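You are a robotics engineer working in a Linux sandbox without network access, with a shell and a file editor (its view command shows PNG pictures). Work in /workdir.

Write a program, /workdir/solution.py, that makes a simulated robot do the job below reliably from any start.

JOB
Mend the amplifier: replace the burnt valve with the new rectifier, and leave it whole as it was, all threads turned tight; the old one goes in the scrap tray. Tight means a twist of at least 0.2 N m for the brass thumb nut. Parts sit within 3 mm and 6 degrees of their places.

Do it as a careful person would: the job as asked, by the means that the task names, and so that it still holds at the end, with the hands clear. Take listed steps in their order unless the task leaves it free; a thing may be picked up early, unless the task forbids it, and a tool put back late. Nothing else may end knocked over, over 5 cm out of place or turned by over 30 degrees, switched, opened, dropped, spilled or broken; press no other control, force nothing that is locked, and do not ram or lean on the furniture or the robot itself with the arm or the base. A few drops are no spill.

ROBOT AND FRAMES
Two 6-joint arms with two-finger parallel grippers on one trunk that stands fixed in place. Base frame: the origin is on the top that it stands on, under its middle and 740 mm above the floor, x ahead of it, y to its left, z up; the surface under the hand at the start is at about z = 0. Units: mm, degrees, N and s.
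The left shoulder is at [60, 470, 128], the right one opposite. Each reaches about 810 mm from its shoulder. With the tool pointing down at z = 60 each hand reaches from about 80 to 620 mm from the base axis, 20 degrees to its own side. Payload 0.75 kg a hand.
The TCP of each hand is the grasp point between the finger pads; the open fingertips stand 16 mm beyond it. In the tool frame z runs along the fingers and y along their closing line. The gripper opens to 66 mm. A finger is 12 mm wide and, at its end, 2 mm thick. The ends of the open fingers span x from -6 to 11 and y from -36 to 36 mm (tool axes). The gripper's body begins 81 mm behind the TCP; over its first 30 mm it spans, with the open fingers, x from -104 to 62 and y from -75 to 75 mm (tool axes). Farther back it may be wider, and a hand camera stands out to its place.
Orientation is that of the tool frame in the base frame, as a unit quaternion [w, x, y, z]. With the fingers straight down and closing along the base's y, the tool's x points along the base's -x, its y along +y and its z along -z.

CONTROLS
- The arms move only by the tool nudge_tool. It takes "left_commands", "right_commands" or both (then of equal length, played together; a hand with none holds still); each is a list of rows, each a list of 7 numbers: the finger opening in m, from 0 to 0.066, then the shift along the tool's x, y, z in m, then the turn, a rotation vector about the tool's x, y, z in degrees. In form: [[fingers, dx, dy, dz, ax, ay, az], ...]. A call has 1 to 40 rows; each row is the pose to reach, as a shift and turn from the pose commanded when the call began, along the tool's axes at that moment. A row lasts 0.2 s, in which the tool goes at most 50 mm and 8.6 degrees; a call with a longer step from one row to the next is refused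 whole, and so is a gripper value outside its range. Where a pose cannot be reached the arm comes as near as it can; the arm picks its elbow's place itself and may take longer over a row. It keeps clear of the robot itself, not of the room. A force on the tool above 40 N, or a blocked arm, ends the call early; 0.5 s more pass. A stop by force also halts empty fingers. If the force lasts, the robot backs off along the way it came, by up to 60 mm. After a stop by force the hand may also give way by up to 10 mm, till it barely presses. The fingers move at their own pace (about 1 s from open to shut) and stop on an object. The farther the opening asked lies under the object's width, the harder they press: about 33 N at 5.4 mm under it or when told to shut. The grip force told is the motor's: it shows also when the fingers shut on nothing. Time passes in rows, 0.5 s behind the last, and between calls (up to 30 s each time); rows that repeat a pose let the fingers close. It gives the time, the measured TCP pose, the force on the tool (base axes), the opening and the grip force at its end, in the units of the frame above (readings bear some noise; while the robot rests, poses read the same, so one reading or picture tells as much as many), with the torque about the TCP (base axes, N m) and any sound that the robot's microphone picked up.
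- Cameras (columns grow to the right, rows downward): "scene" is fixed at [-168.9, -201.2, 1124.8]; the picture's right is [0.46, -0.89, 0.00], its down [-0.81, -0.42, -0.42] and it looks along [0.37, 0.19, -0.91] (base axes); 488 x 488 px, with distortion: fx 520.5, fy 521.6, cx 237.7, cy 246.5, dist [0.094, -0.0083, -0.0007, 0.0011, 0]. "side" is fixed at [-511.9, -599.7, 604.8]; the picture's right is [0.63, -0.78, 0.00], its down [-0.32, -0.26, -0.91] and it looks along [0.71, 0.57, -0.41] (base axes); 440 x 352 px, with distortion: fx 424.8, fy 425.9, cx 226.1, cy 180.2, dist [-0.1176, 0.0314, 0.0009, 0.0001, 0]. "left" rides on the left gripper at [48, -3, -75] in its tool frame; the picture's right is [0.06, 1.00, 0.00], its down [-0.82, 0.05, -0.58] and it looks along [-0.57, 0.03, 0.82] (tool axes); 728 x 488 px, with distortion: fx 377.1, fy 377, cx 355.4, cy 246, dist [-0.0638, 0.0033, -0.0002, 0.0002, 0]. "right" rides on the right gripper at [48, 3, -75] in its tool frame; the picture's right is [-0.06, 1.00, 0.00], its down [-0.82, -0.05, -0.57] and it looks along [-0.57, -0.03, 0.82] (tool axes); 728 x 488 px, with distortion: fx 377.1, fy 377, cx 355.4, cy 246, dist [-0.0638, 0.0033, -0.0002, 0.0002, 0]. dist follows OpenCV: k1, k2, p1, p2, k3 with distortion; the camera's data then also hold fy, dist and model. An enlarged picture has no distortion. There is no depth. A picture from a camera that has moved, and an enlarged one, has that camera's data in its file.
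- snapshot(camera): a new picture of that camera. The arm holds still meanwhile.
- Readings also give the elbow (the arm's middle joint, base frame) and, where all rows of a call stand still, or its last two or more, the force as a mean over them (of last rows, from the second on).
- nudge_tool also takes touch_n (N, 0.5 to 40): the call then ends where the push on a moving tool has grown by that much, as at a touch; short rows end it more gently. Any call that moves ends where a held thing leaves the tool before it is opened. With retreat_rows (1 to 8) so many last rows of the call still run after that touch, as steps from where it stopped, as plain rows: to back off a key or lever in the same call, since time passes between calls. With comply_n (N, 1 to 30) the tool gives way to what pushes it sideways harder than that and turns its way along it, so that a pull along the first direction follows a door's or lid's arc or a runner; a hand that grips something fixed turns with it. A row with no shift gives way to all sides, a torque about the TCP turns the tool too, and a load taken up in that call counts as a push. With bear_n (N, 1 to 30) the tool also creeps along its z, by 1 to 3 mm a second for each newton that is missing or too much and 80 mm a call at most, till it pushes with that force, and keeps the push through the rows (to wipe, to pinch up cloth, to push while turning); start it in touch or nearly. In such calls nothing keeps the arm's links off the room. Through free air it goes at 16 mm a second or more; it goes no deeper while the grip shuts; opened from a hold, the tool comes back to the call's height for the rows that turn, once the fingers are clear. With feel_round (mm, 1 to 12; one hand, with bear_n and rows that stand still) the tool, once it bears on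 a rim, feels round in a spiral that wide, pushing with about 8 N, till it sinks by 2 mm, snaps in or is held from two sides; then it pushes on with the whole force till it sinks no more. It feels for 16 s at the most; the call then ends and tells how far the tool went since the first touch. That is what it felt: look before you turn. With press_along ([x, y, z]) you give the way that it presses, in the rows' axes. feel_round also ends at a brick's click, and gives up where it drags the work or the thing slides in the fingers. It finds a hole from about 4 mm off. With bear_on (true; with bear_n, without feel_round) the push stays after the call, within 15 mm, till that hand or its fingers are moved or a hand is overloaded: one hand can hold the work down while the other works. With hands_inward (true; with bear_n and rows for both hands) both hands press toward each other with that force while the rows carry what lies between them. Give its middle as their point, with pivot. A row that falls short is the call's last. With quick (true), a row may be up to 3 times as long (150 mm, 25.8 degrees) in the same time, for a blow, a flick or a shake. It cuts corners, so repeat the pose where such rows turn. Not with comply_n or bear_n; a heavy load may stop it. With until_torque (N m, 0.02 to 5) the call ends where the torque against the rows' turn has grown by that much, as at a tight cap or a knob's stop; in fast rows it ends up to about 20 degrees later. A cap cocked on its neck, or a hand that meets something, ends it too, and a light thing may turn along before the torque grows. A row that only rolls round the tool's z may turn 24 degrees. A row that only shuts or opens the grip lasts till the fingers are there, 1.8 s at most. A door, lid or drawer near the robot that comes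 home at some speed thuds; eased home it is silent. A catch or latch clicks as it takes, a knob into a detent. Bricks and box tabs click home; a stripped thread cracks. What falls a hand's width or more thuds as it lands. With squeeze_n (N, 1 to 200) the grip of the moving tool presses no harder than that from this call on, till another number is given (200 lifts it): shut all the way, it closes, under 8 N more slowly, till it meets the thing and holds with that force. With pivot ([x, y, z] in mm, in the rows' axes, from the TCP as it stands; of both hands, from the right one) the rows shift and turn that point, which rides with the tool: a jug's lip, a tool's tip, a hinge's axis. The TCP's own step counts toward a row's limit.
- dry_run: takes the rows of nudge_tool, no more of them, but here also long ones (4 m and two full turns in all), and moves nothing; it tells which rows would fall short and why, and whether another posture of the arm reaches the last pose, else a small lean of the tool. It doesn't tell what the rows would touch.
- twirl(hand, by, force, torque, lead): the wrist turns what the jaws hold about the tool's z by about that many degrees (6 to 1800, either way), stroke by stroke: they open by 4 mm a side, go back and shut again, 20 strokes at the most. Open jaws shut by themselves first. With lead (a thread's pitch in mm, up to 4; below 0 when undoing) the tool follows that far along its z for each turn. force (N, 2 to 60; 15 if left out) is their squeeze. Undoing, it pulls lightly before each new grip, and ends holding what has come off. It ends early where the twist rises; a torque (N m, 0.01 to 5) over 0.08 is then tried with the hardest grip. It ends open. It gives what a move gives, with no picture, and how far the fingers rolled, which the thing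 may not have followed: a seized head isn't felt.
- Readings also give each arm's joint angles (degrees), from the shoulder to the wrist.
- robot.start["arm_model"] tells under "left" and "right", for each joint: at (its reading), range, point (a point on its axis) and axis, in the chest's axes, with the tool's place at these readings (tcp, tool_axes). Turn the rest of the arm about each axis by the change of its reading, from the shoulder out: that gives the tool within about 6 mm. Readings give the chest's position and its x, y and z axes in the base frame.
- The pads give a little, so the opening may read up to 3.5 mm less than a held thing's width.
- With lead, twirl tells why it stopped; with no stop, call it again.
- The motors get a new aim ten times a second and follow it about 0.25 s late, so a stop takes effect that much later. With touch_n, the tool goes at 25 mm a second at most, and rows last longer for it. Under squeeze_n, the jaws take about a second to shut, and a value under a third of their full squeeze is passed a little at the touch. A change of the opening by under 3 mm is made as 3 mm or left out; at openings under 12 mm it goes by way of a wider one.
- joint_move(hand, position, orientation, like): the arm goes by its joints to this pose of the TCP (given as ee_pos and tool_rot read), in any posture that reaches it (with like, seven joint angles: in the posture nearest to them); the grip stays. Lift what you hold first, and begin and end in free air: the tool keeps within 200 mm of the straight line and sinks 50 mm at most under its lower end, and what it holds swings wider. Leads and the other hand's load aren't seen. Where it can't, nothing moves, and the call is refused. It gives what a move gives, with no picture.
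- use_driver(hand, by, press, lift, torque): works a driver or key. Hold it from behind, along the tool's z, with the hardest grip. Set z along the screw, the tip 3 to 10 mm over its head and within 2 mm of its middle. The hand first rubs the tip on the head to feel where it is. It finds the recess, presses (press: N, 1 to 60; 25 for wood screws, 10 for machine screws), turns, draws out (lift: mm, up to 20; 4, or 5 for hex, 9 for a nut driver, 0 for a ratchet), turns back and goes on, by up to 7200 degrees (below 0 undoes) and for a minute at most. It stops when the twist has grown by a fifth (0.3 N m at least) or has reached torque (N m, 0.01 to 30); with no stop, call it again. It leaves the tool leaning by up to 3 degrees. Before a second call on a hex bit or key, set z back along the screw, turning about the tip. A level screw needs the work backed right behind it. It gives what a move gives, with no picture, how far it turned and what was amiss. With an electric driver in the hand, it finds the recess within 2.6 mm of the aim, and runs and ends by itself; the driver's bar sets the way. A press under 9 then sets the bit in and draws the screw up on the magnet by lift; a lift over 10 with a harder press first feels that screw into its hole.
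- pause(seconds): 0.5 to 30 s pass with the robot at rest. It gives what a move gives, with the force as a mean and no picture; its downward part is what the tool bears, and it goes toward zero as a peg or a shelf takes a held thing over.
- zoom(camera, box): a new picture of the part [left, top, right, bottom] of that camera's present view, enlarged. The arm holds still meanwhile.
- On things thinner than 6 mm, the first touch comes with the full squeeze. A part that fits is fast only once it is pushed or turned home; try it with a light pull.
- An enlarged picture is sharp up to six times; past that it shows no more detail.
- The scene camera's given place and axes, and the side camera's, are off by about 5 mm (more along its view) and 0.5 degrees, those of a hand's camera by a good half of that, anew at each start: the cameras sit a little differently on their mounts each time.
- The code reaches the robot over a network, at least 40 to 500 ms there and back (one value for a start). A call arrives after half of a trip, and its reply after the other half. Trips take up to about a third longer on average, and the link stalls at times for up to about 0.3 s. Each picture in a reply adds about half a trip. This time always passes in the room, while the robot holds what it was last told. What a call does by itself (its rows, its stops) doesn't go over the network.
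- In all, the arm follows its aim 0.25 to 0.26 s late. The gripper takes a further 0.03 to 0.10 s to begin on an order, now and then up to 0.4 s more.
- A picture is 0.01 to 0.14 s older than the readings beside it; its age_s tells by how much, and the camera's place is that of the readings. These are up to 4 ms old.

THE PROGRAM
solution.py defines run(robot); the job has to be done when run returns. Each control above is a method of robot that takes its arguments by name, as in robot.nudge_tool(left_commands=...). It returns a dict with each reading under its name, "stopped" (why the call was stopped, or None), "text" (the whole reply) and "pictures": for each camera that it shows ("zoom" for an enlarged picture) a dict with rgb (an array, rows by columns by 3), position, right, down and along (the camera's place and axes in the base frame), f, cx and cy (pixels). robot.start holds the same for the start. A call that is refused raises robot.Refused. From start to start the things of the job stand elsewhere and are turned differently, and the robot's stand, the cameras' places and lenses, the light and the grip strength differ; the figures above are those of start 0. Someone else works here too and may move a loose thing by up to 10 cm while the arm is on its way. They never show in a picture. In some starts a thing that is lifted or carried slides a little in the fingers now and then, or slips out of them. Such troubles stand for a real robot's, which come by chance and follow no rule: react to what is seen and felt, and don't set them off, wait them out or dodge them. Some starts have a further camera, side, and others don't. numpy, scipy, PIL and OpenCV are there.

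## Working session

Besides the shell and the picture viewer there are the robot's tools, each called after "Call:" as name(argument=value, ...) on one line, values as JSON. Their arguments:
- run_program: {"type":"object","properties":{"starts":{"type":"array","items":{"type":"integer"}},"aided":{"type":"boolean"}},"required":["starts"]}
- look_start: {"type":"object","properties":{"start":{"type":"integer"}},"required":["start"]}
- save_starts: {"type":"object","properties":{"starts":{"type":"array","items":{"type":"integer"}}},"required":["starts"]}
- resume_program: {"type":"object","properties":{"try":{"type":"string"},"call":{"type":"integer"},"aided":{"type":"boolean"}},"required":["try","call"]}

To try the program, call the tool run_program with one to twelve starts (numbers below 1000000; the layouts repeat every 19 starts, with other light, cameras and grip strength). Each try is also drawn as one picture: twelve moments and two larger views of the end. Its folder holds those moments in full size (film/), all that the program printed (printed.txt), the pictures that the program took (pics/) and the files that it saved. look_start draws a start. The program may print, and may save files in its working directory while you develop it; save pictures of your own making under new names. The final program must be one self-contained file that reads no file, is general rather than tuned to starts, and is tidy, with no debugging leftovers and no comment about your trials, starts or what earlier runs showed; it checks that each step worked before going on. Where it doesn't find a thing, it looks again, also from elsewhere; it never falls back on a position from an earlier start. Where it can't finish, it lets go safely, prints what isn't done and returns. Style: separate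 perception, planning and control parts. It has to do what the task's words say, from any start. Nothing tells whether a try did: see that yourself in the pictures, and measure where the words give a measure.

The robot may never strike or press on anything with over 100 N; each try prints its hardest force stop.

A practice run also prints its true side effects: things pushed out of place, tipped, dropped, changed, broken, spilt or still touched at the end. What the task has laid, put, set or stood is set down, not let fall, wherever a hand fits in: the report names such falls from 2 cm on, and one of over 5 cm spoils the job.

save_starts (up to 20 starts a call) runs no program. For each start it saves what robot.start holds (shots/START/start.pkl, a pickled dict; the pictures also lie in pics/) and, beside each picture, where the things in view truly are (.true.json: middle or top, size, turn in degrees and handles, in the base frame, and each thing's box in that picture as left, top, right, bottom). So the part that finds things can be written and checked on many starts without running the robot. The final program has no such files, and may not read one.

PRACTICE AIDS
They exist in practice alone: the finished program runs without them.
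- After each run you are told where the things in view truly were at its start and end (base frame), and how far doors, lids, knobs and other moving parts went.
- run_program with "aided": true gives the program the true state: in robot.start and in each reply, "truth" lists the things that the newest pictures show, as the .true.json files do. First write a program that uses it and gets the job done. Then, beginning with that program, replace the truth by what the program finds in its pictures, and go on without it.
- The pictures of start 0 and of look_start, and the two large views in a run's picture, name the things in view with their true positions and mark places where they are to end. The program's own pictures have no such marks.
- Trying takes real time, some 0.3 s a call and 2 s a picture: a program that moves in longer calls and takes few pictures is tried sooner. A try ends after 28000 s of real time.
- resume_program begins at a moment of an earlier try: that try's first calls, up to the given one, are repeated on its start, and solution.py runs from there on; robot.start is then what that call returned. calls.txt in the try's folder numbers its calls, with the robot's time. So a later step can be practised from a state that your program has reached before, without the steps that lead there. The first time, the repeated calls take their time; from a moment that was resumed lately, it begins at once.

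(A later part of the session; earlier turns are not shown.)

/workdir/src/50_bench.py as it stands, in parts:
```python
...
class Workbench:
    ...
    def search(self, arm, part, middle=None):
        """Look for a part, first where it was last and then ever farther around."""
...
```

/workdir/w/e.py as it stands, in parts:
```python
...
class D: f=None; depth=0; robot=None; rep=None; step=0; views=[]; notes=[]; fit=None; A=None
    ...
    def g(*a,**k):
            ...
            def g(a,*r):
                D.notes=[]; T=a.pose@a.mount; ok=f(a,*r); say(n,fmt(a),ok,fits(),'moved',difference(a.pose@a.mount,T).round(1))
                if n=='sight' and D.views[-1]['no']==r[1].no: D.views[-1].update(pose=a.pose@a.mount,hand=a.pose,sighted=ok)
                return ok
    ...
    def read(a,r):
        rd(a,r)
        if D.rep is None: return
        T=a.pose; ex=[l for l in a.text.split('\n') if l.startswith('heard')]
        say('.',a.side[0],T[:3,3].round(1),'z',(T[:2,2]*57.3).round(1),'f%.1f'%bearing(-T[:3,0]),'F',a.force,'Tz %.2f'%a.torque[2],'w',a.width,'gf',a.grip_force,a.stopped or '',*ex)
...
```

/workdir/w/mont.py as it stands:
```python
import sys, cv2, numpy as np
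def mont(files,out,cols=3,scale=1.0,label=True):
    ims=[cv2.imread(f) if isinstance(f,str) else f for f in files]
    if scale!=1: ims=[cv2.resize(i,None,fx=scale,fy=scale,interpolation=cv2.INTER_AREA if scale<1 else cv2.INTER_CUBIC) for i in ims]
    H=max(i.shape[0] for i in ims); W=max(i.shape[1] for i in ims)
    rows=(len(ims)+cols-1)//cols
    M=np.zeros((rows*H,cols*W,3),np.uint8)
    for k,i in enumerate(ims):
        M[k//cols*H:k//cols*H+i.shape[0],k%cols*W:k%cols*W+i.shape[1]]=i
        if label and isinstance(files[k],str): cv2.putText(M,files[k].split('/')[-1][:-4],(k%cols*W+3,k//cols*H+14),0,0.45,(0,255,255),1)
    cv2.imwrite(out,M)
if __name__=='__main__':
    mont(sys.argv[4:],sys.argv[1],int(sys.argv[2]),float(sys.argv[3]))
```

View /tmp/m.png

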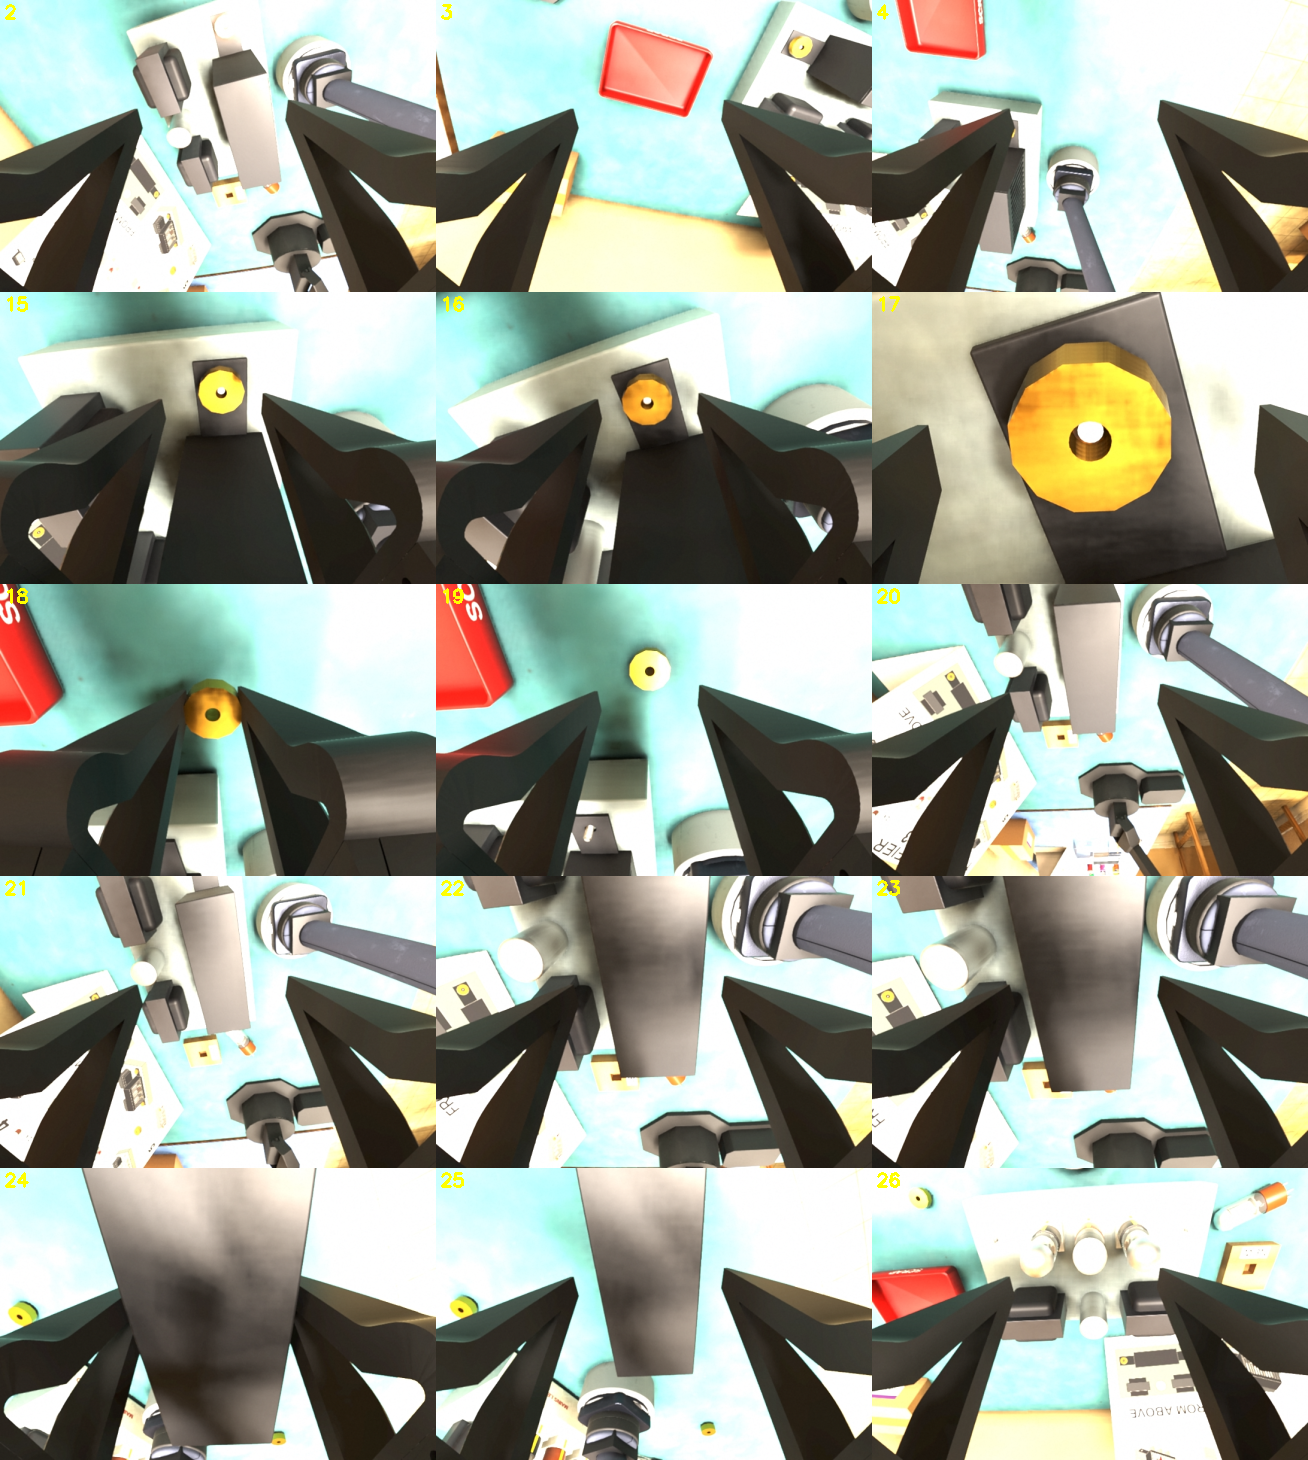

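```bash
cd /workdir && ls runs/034_start78/pics | head -8; python3 w/mont.py /tmp/m.png 3 0.5 runs/034_start78/pics/000_right.png runs/034_start78/pics/000_left.png runs/034_start78/pics/000_scene.png runs/025_start59/pics/000_right.png runs/034_start79/pics/000_right.png runs/023_start19/pics/000_right.png; cat runs/034_start78/pics/000_right.json | head -c 700
```

```text
000_left.json
000_left.png
000_right.json
000_right.png
000_scene.json
000_scene.png
000_side.json
000_side.png
{"position": [247.0, -194.2, 414.6], "right": [0.0556, 0.9984, -0.0162], "down": [0.8236, -0.0366, 0.566], "along": [0.5644, -0.0448, -0.8243], "f": 377.1, "cx": 355.4, "cy": 246.0, "fy": 377.0, "dist": [-0.0638, 0.0033, -0.0002, 0.0002, 0], "model": "radial", "age_s": 0.119}
```

View /tmp/m.png

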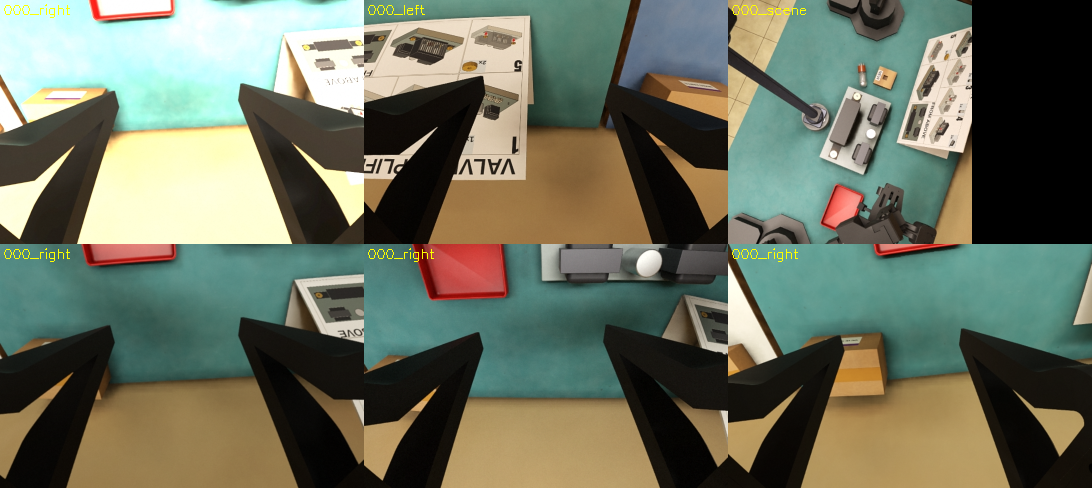

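Call:
save_starts(starts=[100,101,102,103,104,105,106,107,108,109,110,111,112,113,114,115,116,117,118,119])

```text
shots/100: start.pkl, pics/000_scene.true.json, pics/000_right.true.json, pics/000_left.true.json, pics/000_side.true.json
shots/101: start.pkl, pics/000_scene.true.json, pics/000_right.true.json, pics/000_left.true.json, pics/000_side.true.json
shots/102: start.pkl, pics/000_scene.true.json, pics/000_right.true.json, pics/000_left.true.json, pics/000_side.true.json
shots/103: start.pkl, pics/000_scene.true.json, pics/000_right.true.json, pics/000_left.true.json, pics/000_side.true.json
shots/104: start.pkl, pics/000_scene.true.json, pics/000_right.true.json, pics/000_left.true.json, pics/000_side.true.json
shots/105: start.pkl, pics/000_scene.true.json, pics/000_right.true.json, pics/000_left.true.json, pics/000_side.true.json
shots/106: start.pkl, pics/000_scene.true.json, pics/000_right.true.json, pics/000_left.true.json, pics/000_side.true.json
shots/107: start.pkl, pics/000_scene.true.json, pics/000_right.true.json, pics/000_left.true.json, pics/000_side.true.json
shots/108: start.pkl, pics/000_scene.true.json, pics/000_right.true.json, pics/000_left.true.json, pics/000_side.true.json
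shots/109: start.pkl, pics/000_scene.true.json, pics/000_right.true.json, pics/000_left.true.json, pics/000_side.true.json
shots/110: start.pkl, pics/000_scene.true.json, pics/000_right.true.json, pics/000_left.true.json, pics/000_side.true.json
shots/111: start.pkl, pics/000_scene.true.json, pics/000_right.true.json, pics/000_left.true.json, pics/000_side.true.json
shots/112: start.pkl, pics/000_scene.true.json, pics/000_right.true.json, pics/000_left.true.json, pics/000_side.true.json
shots/113: start.pkl, pics/000_scene.true.json, pics/000_right.true.json, pics/000_left.true.json, pics/000_side.true.json
shots/114: start.pkl, pics/000_scene.true.json, pics/000_right.true.json, pics/000_left.true.json, pics/000_side.true.json
shots/115: start.pkl, pics/000_scene.true.json, pics/000_right.true.json, pics/000_left.true.json, pics/000_side.true.json
shots/116: start.pkl, pics/000_scene.true.json, pics/000_right.true.json, pics/000_left.true.json, pics/000_side.true.json
shots/117: start.pkl, pics/000_scene.true.json, pics/000_right.true.json, pics/000_left.true.json, pics/000_side.true.json
shots/118: start.pkl, pics/000_scene.true.json, pics/000_right.true.json, pics/000_left.true.json, pics/000_side.true.json
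shots/119: start.pkl, pics/000_scene.true.json, pics/000_right.true.json, pics/000_left.true.json, pics/000_side.true.json
```

Call:
save_starts(starts=[120,121,122,123,124,125,126,127,128,129,130,131,132,133,134,135,136,137,138,139])

```text
shots/120: start.pkl, pics/000_scene.true.json, pics/000_right.true.json, pics/000_left.true.json, pics/000_side.true.json
shots/121: start.pkl, pics/000_scene.true.json, pics/000_right.true.json, pics/000_left.true.json, pics/000_side.true.json
shots/122: start.pkl, pics/000_scene.true.json, pics/000_right.true.json, pics/000_left.true.json, pics/000_side.true.json
shots/123: start.pkl, pics/000_scene.true.json, pics/000_right.true.json, pics/000_left.true.json, pics/000_side.true.json
shots/124: start.pkl, pics/000_scene.true.json, pics/000_right.true.json, pics/000_left.true.json, pics/000_side.true.json
shots/125: start.pkl, pics/000_scene.true.json, pics/000_right.true.json, pics/000_left.true.json, pics/000_side.true.json
shots/126: start.pkl, pics/000_scene.true.json, pics/000_right.true.json, pics/000_left.true.json, pics/000_side.true.json
shots/127: start.pkl, pics/000_scene.true.json, pics/000_right.true.json, pics/000_left.true.json, pics/000_side.true.json
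shots/128: start.pkl, pics/000_scene.true.json, pics/000_right.true.json, pics/000_left.true.json, pics/000_side.true.json
shots/129: start.pkl, pics/000_scene.true.json, pics/000_right.true.json, pics/000_left.true.json, pics/000_side.true.json
shots/130: start.pkl, pics/000_scene.true.json, pics/000_right.true.json, pics/000_left.true.json, pics/000_side.true.json
shots/131: start.pkl, pics/000_scene.true.json, pics/000_right.true.json, pics/000_left.true.json, pics/000_side.true.json
shots/132: start.pkl, pics/000_scene.true.json, pics/000_right.true.json, pics/000_left.true.json, pics/000_side.true.json
shots/133: start.pkl, pics/000_scene.true.json, pics/000_right.true.json, pics/000_left.true.json, pics/000_side.true.json
shots/134: start.pkl, pics/000_scene.true.json, pics/000_right.true.json, pics/000_left.true.json, pics/000_side.true.json
shots/135: start.pkl, pics/000_scene.true.json, pics/000_right.true.json, pics/000_left.true.json, pics/000_side.true.json
shots/136: start.pkl, pics/000_scene.true.json, pics/000_right.true.json, pics/000_left.true.json, pics/000_side.true.json
shots/137: start.pkl, pics/000_scene.true.json, pics/000_right.true.json, pics/000_left.true.json, pics/000_side.true.json
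shots/138: start.pkl, pics/000_scene.true.json, pics/000_right.true.json, pics/000_left.true.json, pics/000_side.true.json
shots/139: start.pkl, pics/000_scene.true.json, pics/000_right.true.json, pics/000_left.true.json, pics/000_side.true.json
```

Call:
save_starts(starts=[140,141,142,143,144,145,146,147,148,149,150,151,152,153,154,155,156,157,158,159])

```text
shots/140: start.pkl, pics/000_scene.true.json, pics/000_right.true.json, pics/000_left.true.json, pics/000_side.true.json
shots/141: start.pkl, pics/000_scene.true.json, pics/000_right.true.json, pics/000_left.true.json, pics/000_side.true.json
shots/142: start.pkl, pics/000_scene.true.json, pics/000_right.true.json, pics/000_left.true.json, pics/000_side.true.json
shots/143: start.pkl, pics/000_scene.true.json, pics/000_right.true.json, pics/000_left.true.json, pics/000_side.true.json
shots/144: start.pkl, pics/000_scene.true.json, pics/000_right.true.json, pics/000_left.true.json, pics/000_side.true.json
shots/145: start.pkl, pics/000_scene.true.json, pics/000_right.true.json, pics/000_left.true.json, pics/000_side.true.json
shots/146: start.pkl, pics/000_scene.true.json, pics/000_right.true.json, pics/000_left.true.json, pics/000_side.true.json
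shots/147: start.pkl, pics/000_scene.true.json, pics/000_right.true.json, pics/000_left.true.json, pics/000_side.true.json
shots/148: start.pkl, pics/000_scene.true.json, pics/000_right.true.json, pics/000_left.true.json, pics/000_side.true.json
shots/149: start.pkl, pics/000_scene.true.json, pics/000_right.true.json, pics/000_left.true.json, pics/000_side.true.json
shots/150: start.pkl, pics/000_scene.true.json, pics/000_right.true.json, pics/000_left.true.json, pics/000_side.true.json
shots/151: start.pkl, pics/000_scene.true.json, pics/000_right.true.json, pics/000_left.true.json, pics/000_side.true.json
shots/152: start.pkl, pics/000_scene.true.json, pics/000_right.true.json, pics/000_left.true.json, pics/000_side.true.json
shots/153: start.pkl, pics/000_scene.true.json, pics/000_right.true.json, pics/000_left.true.json, pics/000_side.true.json
shots/154: start.pkl, pics/000_scene.true.json, pics/000_right.true.json, pics/000_left.true.json, pics/000_side.true.json
shots/155: start.pkl, pics/000_scene.true.json, pics/000_right.true.json, pics/000_left.true.json, pics/000_side.true.json
shots/156: start.pkl, pics/000_scene.true.json, pics/000_right.true.json, pics/000_left.true.json, pics/000_side.true.json
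shots/157: start.pkl, pics/000_scene.true.json, pics/000_right.true.json, pics/000_left.true.json, pics/000_side.true.json
shots/158: start.pkl, pics/000_scene.true.json, pics/000_right.true.json, pics/000_left.true.json, pics/000_side.true.json
shots/159: start.pkl, pics/000_scene.true.json, pics/000_right.true.json, pics/000_left.true.json, pics/000_side.true.json
```

Call:
save_starts(starts=[160,161,162,163,164,165,166,167,168,169,170,171,172,173,174,175,176,177,178,179])

```text
shots/160: start.pkl, pics/000_scene.true.json, pics/000_right.true.json, pics/000_left.true.json, pics/000_side.true.json
shots/161: start.pkl, pics/000_scene.true.json, pics/000_right.true.json, pics/000_left.true.json, pics/000_side.true.json
shots/162: start.pkl, pics/000_scene.true.json, pics/000_right.true.json, pics/000_left.true.json, pics/000_side.true.json
shots/163: start.pkl, pics/000_scene.true.json, pics/000_right.true.json, pics/000_left.true.json, pics/000_side.true.json
shots/164: start.pkl, pics/000_scene.true.json, pics/000_right.true.json, pics/000_left.true.json, pics/000_side.true.json
shots/165: start.pkl, pics/000_scene.true.json, pics/000_right.true.json, pics/000_left.true.json, pics/000_side.true.json
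shots/166: start.pkl, pics/000_scene.true.json, pics/000_right.true.json, pics/000_left.true.json, pics/000_side.true.json
shots/167: start.pkl, pics/000_scene.true.json, pics/000_right.true.json, pics/000_left.true.json, pics/000_side.true.json
shots/168: start.pkl, pics/000_scene.true.json, pics/000_right.true.json, pics/000_left.true.json, pics/000_side.true.json
shots/169: start.pkl, pics/000_scene.true.json, pics/000_right.true.json, pics/000_left.true.json, pics/000_side.true.json
shots/170: start.pkl, pics/000_scene.true.json, pics/000_right.true.json, pics/000_left.true.json, pics/000_side.true.json
shots/171: start.pkl, pics/000_scene.true.json, pics/000_right.true.json, pics/000_left.true.json, pics/000_side.true.json
shots/172: start.pkl, pics/000_scene.true.json, pics/000_right.true.json, pics/000_left.true.json, pics/000_side.true.json
shots/173: start.pkl, pics/000_scene.true.json, pics/000_right.true.json, pics/000_left.true.json, pics/000_side.true.json
shots/174: start.pkl, pics/000_scene.true.json, pics/000_right.true.json, pics/000_left.true.json, pics/000_side.true.json
shots/175: start.pkl, pics/000_scene.true.json, pics/000_right.true.json, pics/000_left.true.json, pics/000_side.true.json
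shots/176: start.pkl, pics/000_scene.true.json, pics/000_right.true.json, pics/000_left.true.json, pics/000_side.true.json
shots/177: start.pkl, pics/000_scene.true.json, pics/000_right.true.json, pics/000_left.true.json, pics/000_side.true.json
shots/178: start.pkl, pics/000_scene.true.json, pics/000_right.true.json, pics/000_left.true.json, pics/000_side.true.json
shots/179: start.pkl, pics/000_scene.true.json, pics/000_right.true.json, pics/000_left.true.json, pics/000_side.true.json
```

```bash
cd /workdir && cat > w/expo.py <<'E'
import cv2,glob,numpy as np,sys,os
out=[]
for d in sorted(glob.glob('/workdir/shots/*'),key=lambda d:int(d.split('/')[-1]))+['/workdir/runs/034_start78']:
    for c in('left','right','scene','side'):
        f=d+'/pics/000_%s.png'%c
        if os.path.exists(f):
            a=cv2.imread(f); hsv=cv2.cvtColor(a,cv2.COLOR_BGR2HSV); m=(hsv[...,0]>72)&(hsv[...,0]<100)&(hsv[...,1]>25)&(hsv[...,2]>35)
            out.append((c,d.split('/')[-1],int(np.median(hsv[...,2][m])) if m.any() else -1))
for c in('left','right','scene','side'):
    o=sorted((v,s) for k,s,v in out if k==c); print(c,len(o),o[:5],o[len(o)//2],o[-7:])
E
python3 w/expo.py
```

```text
left 100 [(-1, '171'), (90, '122'), (91, '14'), (92, '8'), (94, '139')] (119, '159') [(147, '150'), (149, '129'), (150, '11'), (159, '137'), (160, '112'), (167, '107'), (168, '18')]
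right 100 [(85, '144'), (86, '154'), (91, '113'), (92, '145'), (93, '151')] (123, '175') [(162, '136'), (163, '171'), (168, '152'), (172, '107'), (180, '18'), (207, '132'), (255, '034_start78')]
scene 100 [(100, '146'), (104, '3'), (108, '179'), (111, '120'), (112, '103')] (140, '127') [(164, '140'), (164, '153'), (165, '163'), (166, '133'), (167, '130'), (174, '161'), (176, '129')]
side 100 [(103, '16'), (104, '146'), (107, '139'), (114, '12'), (114, '144')] (139, '163') [(164, '109'), (164, '150'), (164, '153'), (165, '140'), (176, '034_start78'), (176, '101'), (183, '124')]
```

```bash
cd /workdir && python3 w/mont.py /tmp/m.png 3 0.5 shots/171/pics/000_left.png shots/132/pics/000_right.png shots/18/pics/000_right.png shots/107/pics/000_left.png shots/122/pics/000_left.png shots/144/pics/000_right.png; python3 - <<'E'
import cv2,glob,numpy as np
o=[]
for d in glob.glob('/workdir/shots/*'):
    for c in('left','right'):
        a=cv2.imread(d+'/pics/000_%s.png'%c); o.append((round(float(a.mean())),round(float((a.max(2)>250).mean()),2),c,d.split('/')[-1]))
o.sort(); print(o[:5],o[-8:])
E
```

```text
[(59, 0.0, 'right', '154'), (61, 0.0, 'right', '144'), (65, 0.0, 'right', '159'), (67, 0.0, 'right', '141'), (67, 0.0, 'right', '178')] [(121, 0.03, 'left', '107'), (121, 0.08, 'left', '132'), (125, 0.0, 'left', '18'), (125, 0.09, 'left', '112'), (125, 0.12, 'right', '130'), (134, 0.01, 'right', '18'), (134, 0.09, 'right', '107'), (152, 0.42, 'right', '132')]
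```

View /tmp/m.png

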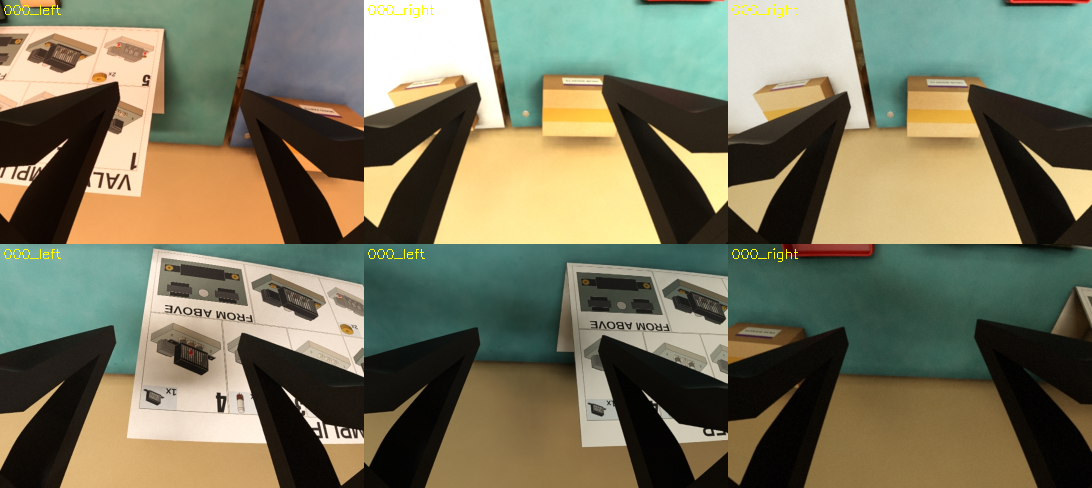

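```bash
cd /workdir && cat w/tp.py; python3 w/tp.py 034_start76 034_start80 034_start77 034_start79 034_start81 034_start82 034_start83 034_start74 034_start75 034_start67 034_start68 032_start68 | cut -c1-200; awk '$1>=271 && $1<=315' runs/034_start76/log.txt | cut -c1-150 | grep -v "pic \|fits"
```

```text
exec(open('/workdir/w/lib.py').read())
for run in sys.argv[1:]:
  V=views(run); print(run)
  for l in V.L:
    if l['load']=='rectifier' and l['f']>450:
        t=l['truth']; A=np.r_[np.array(t['amplifier chassis']['centre'][:2])-[40,0],0]; r=t['rectifier']; T=l['hand']@l['held']
        print(' ',l['no'],l['call'],'true',np.array(r['centre'])-A,r['yaw'],r['tilt'],'est',carry(T,47*EZ).round(1),round(bearing(T[:3,0]),1),(T[:2,2]*57.3).round(1))
034_start76
  46 284 true [ -1.   0. 116.] -91.0 1 est [ -0.9  -0.6 116.7] -0.1 [-0.3 -0.4]
  48 303 true [  0.   0. 117.] -91.0 1 est [  0.2  -0.3 117.7] 0.2 [ 0.8 -0.4]
  50 326 true [ -1.   0. 118.] -84.0 0 est [ -1.   -0.4 118.8] 6.9 [ 0.5 -0.1]
  52 348 true [ -1.   1. 115.] -99.0 1 est [ -0.4   0.3 115.2] -7.2 [ 0.5 -1. ]
  54 368 true [  1.   0. 120.] -92.0 1 est [  0.7  -0.5 120.8] -0.0 [0.  0.3]
  56 387 true [ -3.   0. 118.] -92.0 1 est [ -2.6  -0.2 118.4] 0.0 [ 0.5 -0.4]
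  58 406 true [  0.   2. 119.] -92.0 1 est [  0.1   1.  119.5] -0.1 [0.1 0.4]
  60 426 true [ -2.   1. 114.] -91.0 3 est [ -1.5   0.1 114.2] -0.2 [-1.3  2.1]
034_start80
  46 263 true [  0.   0. 117.] -91.0 0 est [ -0.   -0.3 117.8] 0.1 [ 0.  -0.3]
  48 278 true [  1.   0. 118.] -91.0 1 est [  0.6  -0.2 119.1] -0.3 [ 0.4 -0.6]
  50 300 true [  0.   1. 118.] -84.0 1 est [  0.4   0.6 117.9] 7.2 [-0.6  0.6]
  52 319 true [  0.   0. 116.] -98.0 1 est [ -0.1   0.4 117.4] -7.0 [-0.1 -0.6]
  54 339 true [  1.   0. 122.] -90.0 1 est [  0.6  -0.3 122.6] -0.3 [ 0.4 -1.2]
034_start77
  51 258 true [  0.   0. 120.] -90.0 1 est [  0.   -0.2 121.1] -0.1 [-0.3  0.4]
034_start79
  63 324 true [  0.   1. 116.] -91.0 0 est [ -0.1   0.9 116.7] -0.3 [ 0.2 -0.4]
034_start81
  47 262 true [  0.   0. 120.] -91.0 1 est [ -0.   -0.1 121.2] -0.3 [ 0.6 -0.7]
034_start82
  53 272 true [  0.   1. 118.] -89.0 2 est [  0.2   0.2 119.1] -0.2 [-1.   0.7]
034_start83
  46 262 true [ -1.   0. 118.] -90.0 1 est [ -0.6  -0.6 117.8] -0.2 [-0.1 -0.3]
034_start74
  46 252 true [  1.   1. 119.] -90.0 1 est [  0.6   0.6 119.9] -0.1 [-0.  1.]
034_start75
  46 253 true [  0.   1. 118.] -91.0 0 est [ -0.1   1.1 118.7] 0.3 [-0.   0.1]
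034_start67
  51 279 true [ -1.   0. 115.] -91.0 1 est [ -0.9  -0.  116.2] -0.1 [-0.3  0.1]
034_start68
  49 264 true [  0.   0. 118.] -91.0 1 est [  0.2  -0.5 118. ] 0.1 [-0.1 -0.1]
032_start68
  43 275 true [  1.  -1. 119.] -91.0 1 est [  1.3  -1.  119.4] 0.3 [-0.1 -0.1]
  45 295 true [  0.  -1. 120.] -91.0 1 est [  0.5  -1.4 120. ] -0.1 [-0.4 -0.9]
  47 314 true [  0.  -1. 121.] -84.0 1 est [  0.3  -1.7 120.7] 6.9 [-0.3 -0.7]
  49 331 true [  1.   0. 121.] -99.0 0 est [  0.9  -0.6 121.4] -6.9 [-0.1 -0.2]
  51 351 true [  2.  -1. 122.] -91.0 1 est [  2.2  -1.  121.5] 0.1 [-0.1  0.7]
 271   718 . l [-106.7  165.2   92.2] z [1.1 1.2] f136.9 F [ 0.   0.2 -5.1] Tz 0.06 w 26.6 gf 31.4 
 271   718 >plug_in  L
 271   718  =socket_porch L  T([  0.1  -0.  123.7] b119.8 z[-0.3  0.1 -1. ]) -> T([-54.9  -0.  153.7] b119.8 z[-0.3  0.1 -1. ])  
 271   718  >travel  L T([-54.9  -0.  153.7] b119.8 z[-0.3  0.1 -1. ])
 272   723   . l [-80.9  58.8 284.2] z [  0.5 -11.5] f-124.9 F [-1.4  8.8 -7. ] Tz -0.09 w 26.6 gf 32.2 
 273   726   . l [-51.6  -1.8 155.8] z [-0.1 -0.4] f-60.0 F [-0.7 -0.9  2.1] Tz 0.00 w 26.6 gf 31.0 
 274   726  sight L True 0.67/99 moved [-0.3  0.7 -0.1  0.2  0.   0. ]
 274   726  >check_hold  L pic44
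 274   726  =check_hold -> True held T([ 0.7  3.3 70.9] b119.8 z[ 0.6 -3.  -1. ]) at T([-49.6   1.   84.3] b0.2 z[-2.7 -0.8  1. ]) 
 275   728  . l [  1.9  -0.7 149.5] z [-3.2 -0.7] f-60.2 F [-3.3 14.  -4.4] Tz 0.11 w 26.6 gf 31.5 
 275   728  >settle L T([  1.1  -0.9 142.9] b119.7 z[-2.9 -1.  -1. ]) [ 0.7  3.3 70.9] 0.80
 276   730   . l [  2.5  -1.2 142.5] z [-2.6 -0.8] f-60.3 F [  2.5 -11.    2.7] Tz -0.02 w 26.6 gf 31.7 
 277   731   . l [  0.   -1.2 138.8] z [-3.2 -0.8] f-60.3 F [  2.1 -10.3   0.1] Tz 0.04 w 26.6 gf 31.1 
 278   732   . l [  0.5  -0.9 138.8] z [-3.1 -0.7] f-60.3 F [ 2.6 -8.9  0.6] Tz 0.05 w 26.6 gf 31.7 
 279   733   . l [  0.4  -0.9 139. ] z [-3.1 -0.7] f-60.3 F [ 2.5 -8.2 -0.2] Tz 0.00 w 26.6 gf 31.2 
 280   734   . l [  1.   -0.6 139.3] z [-2.9 -0.7] f-60.3 F [ 1.7 -9.7 -0.2] Tz 0.08 w 26.6 gf 31.1 
 281   735   . l [  0.9  -0.6 139.5] z [-2.9 -0.7] f-60.3 F [ 0.6 -1.2 -1.5] Tz 0.00 w 26.6 gf 30.9 
 282   736   . l [  1.1  -1.6 139.7] z [-2.8 -1. ] f-60.3 F [  3.4 -12.4   1.6] Tz 0.05 w 26.6 gf 31.1 
 282   736  =settle -> 0.64  
 283   736  sight L True 0.91/120 moved [ 0.   0.1  0.2 -0.1 -0.1  0. ]
 283   736  >check_hold  L pic45 ([ 0.  0. 45.],45)
 284   736  =check_hold -> True held T([ 1.   3.4 70.1] b119.8 z[ 0.6 -3.3 -1. ]) at T([-0.7 -0.3 69.9] b-0.1 z[-0.4 -0.1  1. ]) 
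 284   736  >settle L T([  1.5  -1.2 139.1] b119.7 z[-3.2 -1.1 -1. ]) [ 1.   3.4 70.1]
 285   738   . l [  1.7  -1.5 140. ] z [-2.5 -1.1] f-60.3 F [  4.  -12.5   1.3] Tz 0.06 w 26.6 gf 31.7 
 286   739   . l [  1.6  -1.5 140.1] z [-2.5 -1.1] f-60.3 F [  3.2 -13.    1.8] Tz 0.06 w 26.6 gf 31.1 
 287   740   . l [  0.3  -1.2 139. ] z [-2.8 -1. ] f-60.4 F [  2.9 -11.5   1.8] Tz 0.10 w 26.6 gf 31.6 
 288   742   . l [  0.2  -0.3 139. ] z [-2.7 -0.7] f-60.4 F [ 0.7  0.2 -2.5] Tz 0.08 w 26.6 gf 31.0 
 289   743   . l [  0.4  -0.5 140.1] z [-2.7 -0.8] f-60.5 F [-1.6  5.8 -4.5] Tz 0.06 w 26.6 gf 31.7 
 290   744   . l [  1.   -2.4 140.4] z [-2.6 -1.4] f-60.4 F [-0.1 -4.1 -0.7] Tz 0.09 w 26.6 gf 31.1 
 290   744  =settle -> 1.61  
 290   744  >touch_down L T([  1.5  -1.2 122.1] b119.7 z[-3.2 -1.1 -1. ]) 13 -6 12
 291   745   . l [ -0.5  -2.2 135.4] z [-3.  -1.3] f-60.4 F [-1.4  3.1  0.1] Tz 0.10 w 26.6 gf 31.2 
 292   746   . l [  1.9  -0.9 135.4] z [-3.4 -1.2] f-60.1 F [-0.3  3.7  0.6] Tz 0.04 w 26.6 gf 30.9 
 293   747   . l [  2.5  -1.5 134.3] z [-3.3 -1.3] f-60.0 F [ 0.8 -2.1  2.4] Tz 0.07 w 26.6 gf 31.4 
 294   748   . l [  2.7  -1.6 133.1] z [-3.2 -1.4] f-60.0 F [ 0.3 -4.7  5.5] Tz 0.12 w 26.6 gf 31.4 
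 294   748  =touch_down -> 10.95  
 294   748  >strain L T([  1.5  -1.2 132.1] b119.7 z[-3.2 -1.1 -1. ]) -9
 295   749   . l [  2.7  -1.5 133.1] z [-3.2 -1.3] f-60.0 F [ 0.3 -1.1  7.1] Tz 0.05 w 26.6 gf 31.4 
 295   749  >strain L T([  1.5  -1.2 132.1] b119.7 z[-3.2 -1.1 -1. ]) -12
 296   750   . l [  2.7  -1.7 133.1] z [-3.3 -1.3] f-60.0 F [-1.5  8.   7.2] Tz 0.05 w 26.6 gf 31.3 
 296   750  >strain L T([  1.5  -1.2 132.1] b119.7 z[-3.2 -1.1 -1. ]) -15
 297   751   . l [  2.7  -1.4 132.3] z [-3.3 -1.2] f-60.0 F [ 0.4 -5.  12.6] Tz 0.07 w 26.6 gf 31.3 
 298   752  . l [  2.5  -0.8 133.5] z [-3.5 -1. ] f-60.0 F [-1.4  1.5 -2. ] Tz 0.07 w 26.6 gf 31.4 
 299   753  . l [  2.3  -0.2 145.8] z [-3.5 -0.8] f-60.1 F [-1.9  7.3 -2.9] Tz -0.09 w 26.6 gf 31.4 
 299   753  >settle L T([  1.5  -1.2 142.1] b119.7 z[-3.2 -1.1 -1. ]) [ 1.   3.4 70.1] 0.80
 300   754   . l [  3.3  -1.4 143.2] z [-3.2 -1.1] f-60.0 F [  3.1 -11.2   2.2] Tz 0.09 w 26.6 gf 31.6 
 301   755   . l [  2.4  -1.5 140.7] z [-3.5 -1.2] f-60.0 F [  2.8 -10.6   1.3] Tz 0.09 w 26.6 gf 31.3 
 301   755  =settle -> 0.65  
 302   755  sight L True 0.93/124 moved [ 0.   0.1 -0.1  0.  -0.  -0. ]
 302   755  >check_hold  L pic47 ([ 0.  0. 45.],45)
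 303   755  =check_hold -> True held T([ 1.6  3.3 70.4] b119.8 z[-0.1 -3.3 -1. ]) at T([-0.5  0.1 70.7] b0.2 z[ 0.7 -0.5  1. ]) 
 303   755  >settle L T([  1.4  -1.  139.4] b119.8 z[-2.8 -1.7 -1. ]) [ 1.6  3.3 70.4]
 304   757   . l [  2.2  -1.3 140.8] z [-3.5 -1.2] f-60.0 F [ 2.4 -9.7  0.2] Tz 0.07 w 26.6 gf 31.0 
 305   758   . l [  2.   -0.9 141.1] z [-3.5 -1.1] f-60.0 F [ 0.3  0.5 -2.6] Tz 0.09 w 26.6 gf 31.4 
 306   760   . l [  2.   -1.2 141.3] z [-3.5 -1.2] f-60.0 F [ 2.6 -7.5  0.4] Tz 0.07 w 26.6 gf 31.7 
 307   761   . l [  2.5  -1.  141.2] z [-3.3 -1.1] f-60.0 F [ 0.3 -2.4 -0.4] Tz 0.07 w 26.6 gf 31.7 
 308   762   . l [  1.9  -2.1 141.4] z [-3.5 -1.4] f-60.0 F [ 0.2  0.  -1.7] Tz 0.08 w 26.6 gf 31.0 
 309   763   . l [  1.8  -2.1 141.5] z [-3.5 -1.5] f-60.1 F [ 1.7 -9.6  1.2] Tz 0.09 w 26.6 gf 31.5 
 309   763  =settle -> 0.93  
 309   763  >touch_down L T([  1.4  -1.  122.4] b119.8 z[-2.8 -1.7 -1. ]) 13 -6 12
 310   764   . l [  2.5  -0.8 133. ] z [-2.9 -1.7] f-60.1 F [  2.2 -11.1   0.4] Tz 0.00 w 26.6 gf 31.4 
 311   765   . l [  2.5  -0.3 133.2] z [-2.8 -1.6] f-60.1 F [ 1.9 -7.3 -1.1] Tz 0.01 w 26.6 gf 31.4 
 312   766   . l [  2.6  -0.9 133.2] z [-2.8 -1.7] f-60.1 F [ 3.  -8.7  2.4] Tz 0.02 w 26.6 gf 31.0 
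 313   766   . l [  2.3  -1.1 133. ] z [-2.7 -1.8] f-60.1 F [  3.6 -10.4   3.9] Tz 0.04 w 26.6 gf 31.2 
 313   766  =touch_down -> 10.60  
 313   766  >strain L T([  1.4  -1.  132. ] b119.8 z[-2.8 -1.7 -1. ]) -9
 314   768   . l [  2.1  -1.1 133.1] z [-2.6 -1.8] f-60.2 F [0.2 1.4 6.6] Tz -0.03 w 26.6 gf 31.4 
 314   768  >strain L T([  1.4  -1.  132.1] b119.8 z[-2.8 -1.7 -1. ]) -12
 315   769   . l [  2.2  -1.1 133.1] z [-2.6 -1.7] f-60.2 F [-1.6  6.4  6.1] Tz 0.00 w 26.6 gf 31.4 
 315   769  >strain L T([  1.4  -1.  132.1] b119.8 z[-2.8 -1.7 -1. ]) -15
```

```bash
cd /workdir && cat > w/tq.py <<'E'
import sys,glob,re,numpy as np
num=r'-?\d+\.?\d*'
for run in sorted(sum((glob.glob('/workdir/runs/'+g) for g in sys.argv[1:]),[])):
    txt=open(run+'/log.txt').read()
    for seg in txt.split('>plug_in')[1:]:
        seg=seg.split('>let_go')[0]; parts=seg.split('>touch_down')
        for i,p in enumerate(parts[1:]):
            L=p.split('\n'); g=[float(x) for x in re.findall(num,L[0])]
            held=re.findall(r'held T\(\[(.*?)\] b(\S+) z\[(.*?)\]\) at T\(\[(.*?)\] b(\S+)',parts[i])[-1]
            rows=[]
            for l in L[1:]:
                if '>settle' in l: break
                m=re.search(r'\. [lr] \[(.*?)\] z \[(.*?)\] f(\S+) F \[(.*?)\]',l)
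                if m:
                    P=np.array(m.group(1).split(),float); z=np.array(m.group(2).split(),float)
                    d=P-g[:3]; d[:2]+=(z-g[4:6])/57.3*70; rows.append((d,float(m.group(4).split()[2])))
            off=[(0,0)]*4+[(1.2,0),(-1.2,0),(0,1.2),(0,-1.2)]
            ok=i==len(parts)-2
            rows=rows if ok else rows[:-2]
            print(run[-11:].replace('start',''),i,'OK ' if ok else 'no ',' '.join('(%.1f,%.1f|%.1f F%d)'%(d[0]+off[i%8][0],d[1]+off[i%8][1],d[2],f) for d,f in rows[:7]))
E
python3 w/tq.py '034_*' '032_*' | cut -c1-175
```

```text
032_57 0 OK  (-0.4,-0.8|11.1 F3) (0.4,-0.3|10.9 F1) (0.4,-0.3|11.0 F5) (0.3,-0.5|10.9 F6) (0.3,-0.4|10.8 F2) (0.3,-0.1|9.5 F9) (0.5,-0.5|6.6 F12)
032_60 0 OK  (1.0,-0.3|12.9 F1) (0.1,0.3|11.5 F3) (0.1,0.4|11.2 F4) (0.0,0.1|10.3 F6) (0.0,0.1|9.9 F5) (0.3,0.1|7.4 F7) (0.0,0.0|5.7 F13)
032_61 0 no  (1.7,-0.1|12.2 F0) (1.2,-0.1|11.9 F0) (0.9,-0.1|10.9 F4) (0.9,-0.0|10.8 F5) (1.1,-0.1|10.7 F6) (1.1,-0.2|10.4 F9) (1.0,-0.1|10.4 F12)
032_61 1 OK  (0.9,-0.5|14.0 F2) (1.0,-0.2|11.4 F3) (0.9,-0.3|11.4 F3) (1.0,-0.1|10.5 F3) (1.1,-0.1|10.2 F5) (1.3,0.0|9.5 F11) (1.3,-0.4|9.2 F12)
032_63 0 OK  (0.4,-1.7|14.1 F1) (-0.4,-0.7|11.3 F3) (-0.3,-0.7|11.3 F7) (-0.3,-0.5|10.3 F7) (-0.3,-0.5|9.8 F10) (-0.4,-0.4|6.8 F11) (-0.4,-0.4|6.8 F17)
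032_65 0 OK  (-0.3,0.0|14.2 F2) (-0.6,-0.3|10.9 F6) (-0.5,-0.3|10.9 F8) (-0.3,-1.0|10.5 F10) (-0.1,-1.4|9.0 F7) (-0.2,-1.0|6.8 F10) (0.3,-2.1|6.3 F16)
032_66 0 OK  (-1.0,1.3|13.1 F2) (-0.3,-0.6|10.6 F3) (-0.4,-0.6|10.1 F5) (-0.1,-0.5|9.3 F7) (-0.3,-0.6|6.5 F4) (-0.5,-0.5|5.4 F14) (-0.6,-0.6|4.7 F17)
032_67 0 OK  (-0.2,-1.0|15.0 F1) (-0.7,-0.6|13.5 F2) (-0.6,-0.6|11.8 F3) (0.1,-0.8|10.6 F6) (0.1,-0.6|10.2 F7) (0.2,-0.2|9.2 F8) (0.2,-0.4|8.5 F9)
032_68 0 no  (-0.3,-2.8|15.2 F3) (-0.5,-1.9|12.4 F2) (-0.2,-1.8|11.5 F8) (-0.1,-2.4|11.4 F10) (0.0,-1.6|11.3 F10) (0.1,-1.6|11.2 F14)
032_68 1 no  (0.0,-1.6|16.0 F2) (-0.1,-0.3|12.6 F2) (-0.2,-0.1|10.8 F9) (-0.2,-0.1|10.7 F7) (-0.0,-0.1|10.7 F11) (-0.5,-0.2|10.4 F9)
032_68 2 no  (-0.7,0.8|13.6 F1) (0.1,0.8|10.9 F7) (0.1,0.6|10.9 F8) (-0.2,0.5|10.9 F5) (-0.2,0.6|10.9 F13) (-0.1,0.4|10.8 F14)
032_68 3 no  (0.3,-2.3|14.6 F2) (-0.0,1.0|11.2 F2) (-0.3,0.8|11.1 F4) (-0.2,0.0|10.7 F4) (-0.1,-0.2|10.7 F8) (-0.2,0.0|10.6 F8) (-0.3,-0.1|10.6 F13)
032_68 4 OK  (1.6,-0.8|14.2 F1) (0.5,-0.6|12.2 F2) (0.4,0.2|11.1 F7) (-0.0,-0.1|10.6 F8) (0.0,0.0|10.3 F10) (0.2,0.1|9.3 F13) (0.1,0.0|7.0 F15)
032_69 0 OK  (-1.4,-1.3|15.1 F1) (-0.4,-1.1|12.0 F6) (-0.2,-1.1|12.0 F10) (0.6,0.6|10.6 F5) (0.5,0.3|9.0 F8) (0.4,0.4|6.2 F10) (0.6,0.6|5.2 F15)
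032_70 0 OK  (-0.4,-1.1|12.5 F0) (-0.4,-0.8|12.0 F4) (0.5,-0.8|11.1 F7) (0.3,-0.8|10.5 F7) (0.1,-1.0|7.3 F5) (0.2,-0.9|5.4 F13) (0.3,-0.9|4.6 F15)
032_72 0 OK  (-0.6,0.4|12.4 F0) (0.9,0.7|11.1 F1) (0.8,0.2|9.9 F4) (0.8,0.2|9.2 F6) (1.1,0.4|8.2 F6) (1.1,0.5|7.9 F8) (0.9,0.4|5.9 F8)
032_73 0 OK  (-0.7,0.3|12.5 F0) (0.5,0.2|11.8 F2) (0.5,0.3|9.2 F7) (0.5,0.4|7.5 F7) (0.6,0.3|7.1 F7) (0.6,0.2|6.4 F10) (0.8,0.1|5.7 F14)
034_67 0 OK  (1.0,-3.1|15.0 F2) (-0.3,-1.9|12.6 F7) (-0.3,-1.9|12.6 F10) (-0.0,-3.0|12.7 F11) (-0.1,-0.8|10.8 F5) (-0.0,-1.0|8.5 F6) (-0.1,-0.2|5.4 F11)
034_68 0 OK  (-0.4,0.8|12.6 F1) (0.2,0.1|10.7 F9) (0.1,-0.2|10.7 F4) (-0.1,-0.7|9.0 F8) (0.3,-0.6|8.2 F9) (-0.1,-0.4|6.3 F9) (-0.2,-0.5|6.1 F15)
034_74 0 OK  (0.6,-1.2|14.5 F1) (0.0,-0.1|12.5 F2) (0.1,0.3|11.4 F5) (-0.1,-0.0|10.7 F6) (0.1,0.3|8.8 F3) (-0.3,0.4|6.6 F7) (-0.1,0.2|5.0 F14)
034_75 0 OK  (-0.4,-1.2|14.3 F2) (1.0,0.0|11.6 F1) (0.4,-0.5|10.7 F4) (0.5,-0.4|9.9 F8) (0.6,-0.3|9.7 F8) (0.6,-0.6|9.4 F9) (0.5,-0.3|8.5 F11)
034_76 0 no  (-1.8,-1.2|13.3 F0) (0.2,0.2|13.3 F0) (0.9,-0.5|12.2 F2) (1.2,-0.8|11.0 F5) (1.2,-0.5|11.0 F7) (1.1,-0.7|11.0 F7) (1.1,-0.3|10.2 F12)
034_76 1 no  (1.0,0.2|10.6 F0) (1.1,0.8|10.8 F-1) (1.2,0.1|10.8 F2) (1.0,-0.2|10.6 F3) (0.9,-0.2|10.7 F6) (1.0,-0.1|10.7 F6) (1.0,-0.1|10.4 F11)
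034_76 2 no  (-1.4,0.0|14.7 F1) (-0.4,-0.5|12.7 F1) (0.9,-0.5|11.5 F8) (0.9,-1.2|11.3 F9) (0.8,-1.2|11.3 F8) (1.0,-0.7|11.3 F9)
034_76 3 no  (-0.8,-0.1|15.1 F2) (-1.0,0.6|12.1 F4) (-0.9,0.2|12.1 F3) (-0.9,0.2|12.1 F5) (-1.0,1.6|12.1 F0) (-1.0,1.6|12.1 F5) (-1.0,1.7|12.1 F7)
034_76 4 no  (0.8,0.8|15.1 F2) (0.5,-1.1|11.7 F3) (1.1,-0.2|10.8 F8) (1.2,-0.2|10.8 F8) (1.1,-0.5|10.7 F12) (1.1,-0.5|10.7 F12)
034_76 5 no  (-2.7,-0.3|15.4 F2) (-1.9,-2.0|12.7 F5) (-1.8,-1.9|12.6 F8) (-1.7,-2.5|12.7 F9) (-2.2,-0.6|12.6 F4) (-2.2,-0.4|12.6 F7) (-2.2,-0.4|12.6 F11)
034_76 6 no  (0.3,1.2|11.3 F2) (0.1,0.1|11.0 F7) (-0.1,0.6|10.9 F8) (-0.2,0.7|10.9 F7) (0.1,0.9|10.6 F11) (0.2,1.0|10.6 F17)
034_76 7 OK  (0.9,-0.6|10.5 F4) (0.7,-0.7|10.5 F4) (0.7,-0.3|10.5 F6) (0.8,-0.4|10.5 F1) (0.9,-0.4|8.6 F6) (0.9,-0.4|6.5 F12) (1.0,-0.6|5.9 F11)
034_77 0 OK  (0.2,1.0|12.7 F1) (-0.2,0.6|11.7 F3) (-0.2,0.6|11.2 F6) (-0.5,0.2|9.9 F8) (-0.0,0.7|6.7 F5) (-0.4,0.5|5.5 F12) (-0.4,0.6|5.1 F15)
034_79 0 OK  (0.0,-1.9|14.8 F1) (0.8,-1.2|12.4 F2) (0.3,-1.0|11.5 F4) (-0.2,-0.7|10.6 F6) (-0.2,-0.8|10.5 F6) (0.1,-1.0|9.3 F9) (0.4,-1.1|7.0 F13)
034_80 0 no  (0.0,-0.8|12.8 F2) (0.2,-0.7|11.5 F2) (0.1,-0.8|11.4 F8) (0.2,-1.0|11.4 F6) (0.2,-1.2|11.3 F12) (0.0,-0.9|11.2 F10)
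034_80 1 no  (-0.2,-1.2|18.4 F1) (-0.3,1.4|12.3 F3) (-0.8,-0.1|11.4 F0) (-0.5,-0.3|11.2 F10) (-0.5,-0.2|11.0 F5) (-0.4,-0.2|11.2 F14) (-0.3,-0.2|11.1 F13)
034_80 2 no  (0.2,0.2|12.0 F1) (0.0,0.3|11.9 F4) (0.2,0.2|11.8 F6) (-0.2,0.0|11.6 F7) (-0.1,-0.2|11.6 F15) (0.0,-0.1|11.4 F10)
034_80 3 no  (2.2,-1.4|15.8 F2) (0.4,0.5|12.8 F0) (0.1,-0.6|11.7 F6) (0.5,-0.5|10.9 F3) (0.5,-0.6|10.8 F8) (1.0,-1.1|10.8 F16)
034_80 4 OK  (2.0,-2.1|15.7 F1) (0.2,-0.2|10.2 F4) (0.0,-0.0|9.7 F-1) (0.0,-0.4|10.0 F3) (0.0,-0.3|9.7 F7) (-0.0,-0.5|8.5 F8) (0.3,-0.4|6.5 F11)
034_81 0 OK  (0.4,1.0|12.3 F0) (0.0,0.3|12.1 F0) (0.1,0.0|11.0 F4) (0.1,0.2|10.9 F3) (0.2,0.1|10.5 F5) (0.2,0.2|10.4 F9) (0.2,0.2|9.7 F9)
034_82 0 OK  (0.3,-0.2|14.2 F2) (-0.6,-0.5|10.7 F6) (-0.7,-0.6|10.4 F6) (-0.5,-0.6|9.5 F9) (-0.5,-0.6|9.3 F8) (-0.5,-0.5|8.8 F9) (-1.1,0.2|5.9 F10)
034_83 0 OK  (0.0,-1.1|12.4 F3) (0.6,0.2|10.4 F3) (0.6,0.3|9.9 F4) (0.4,0.3|8.8 F8) (0.4,0.2|8.0 F7) (0.2,0.3|5.7 F10) (0.3,0.4|4.3 F14)
```

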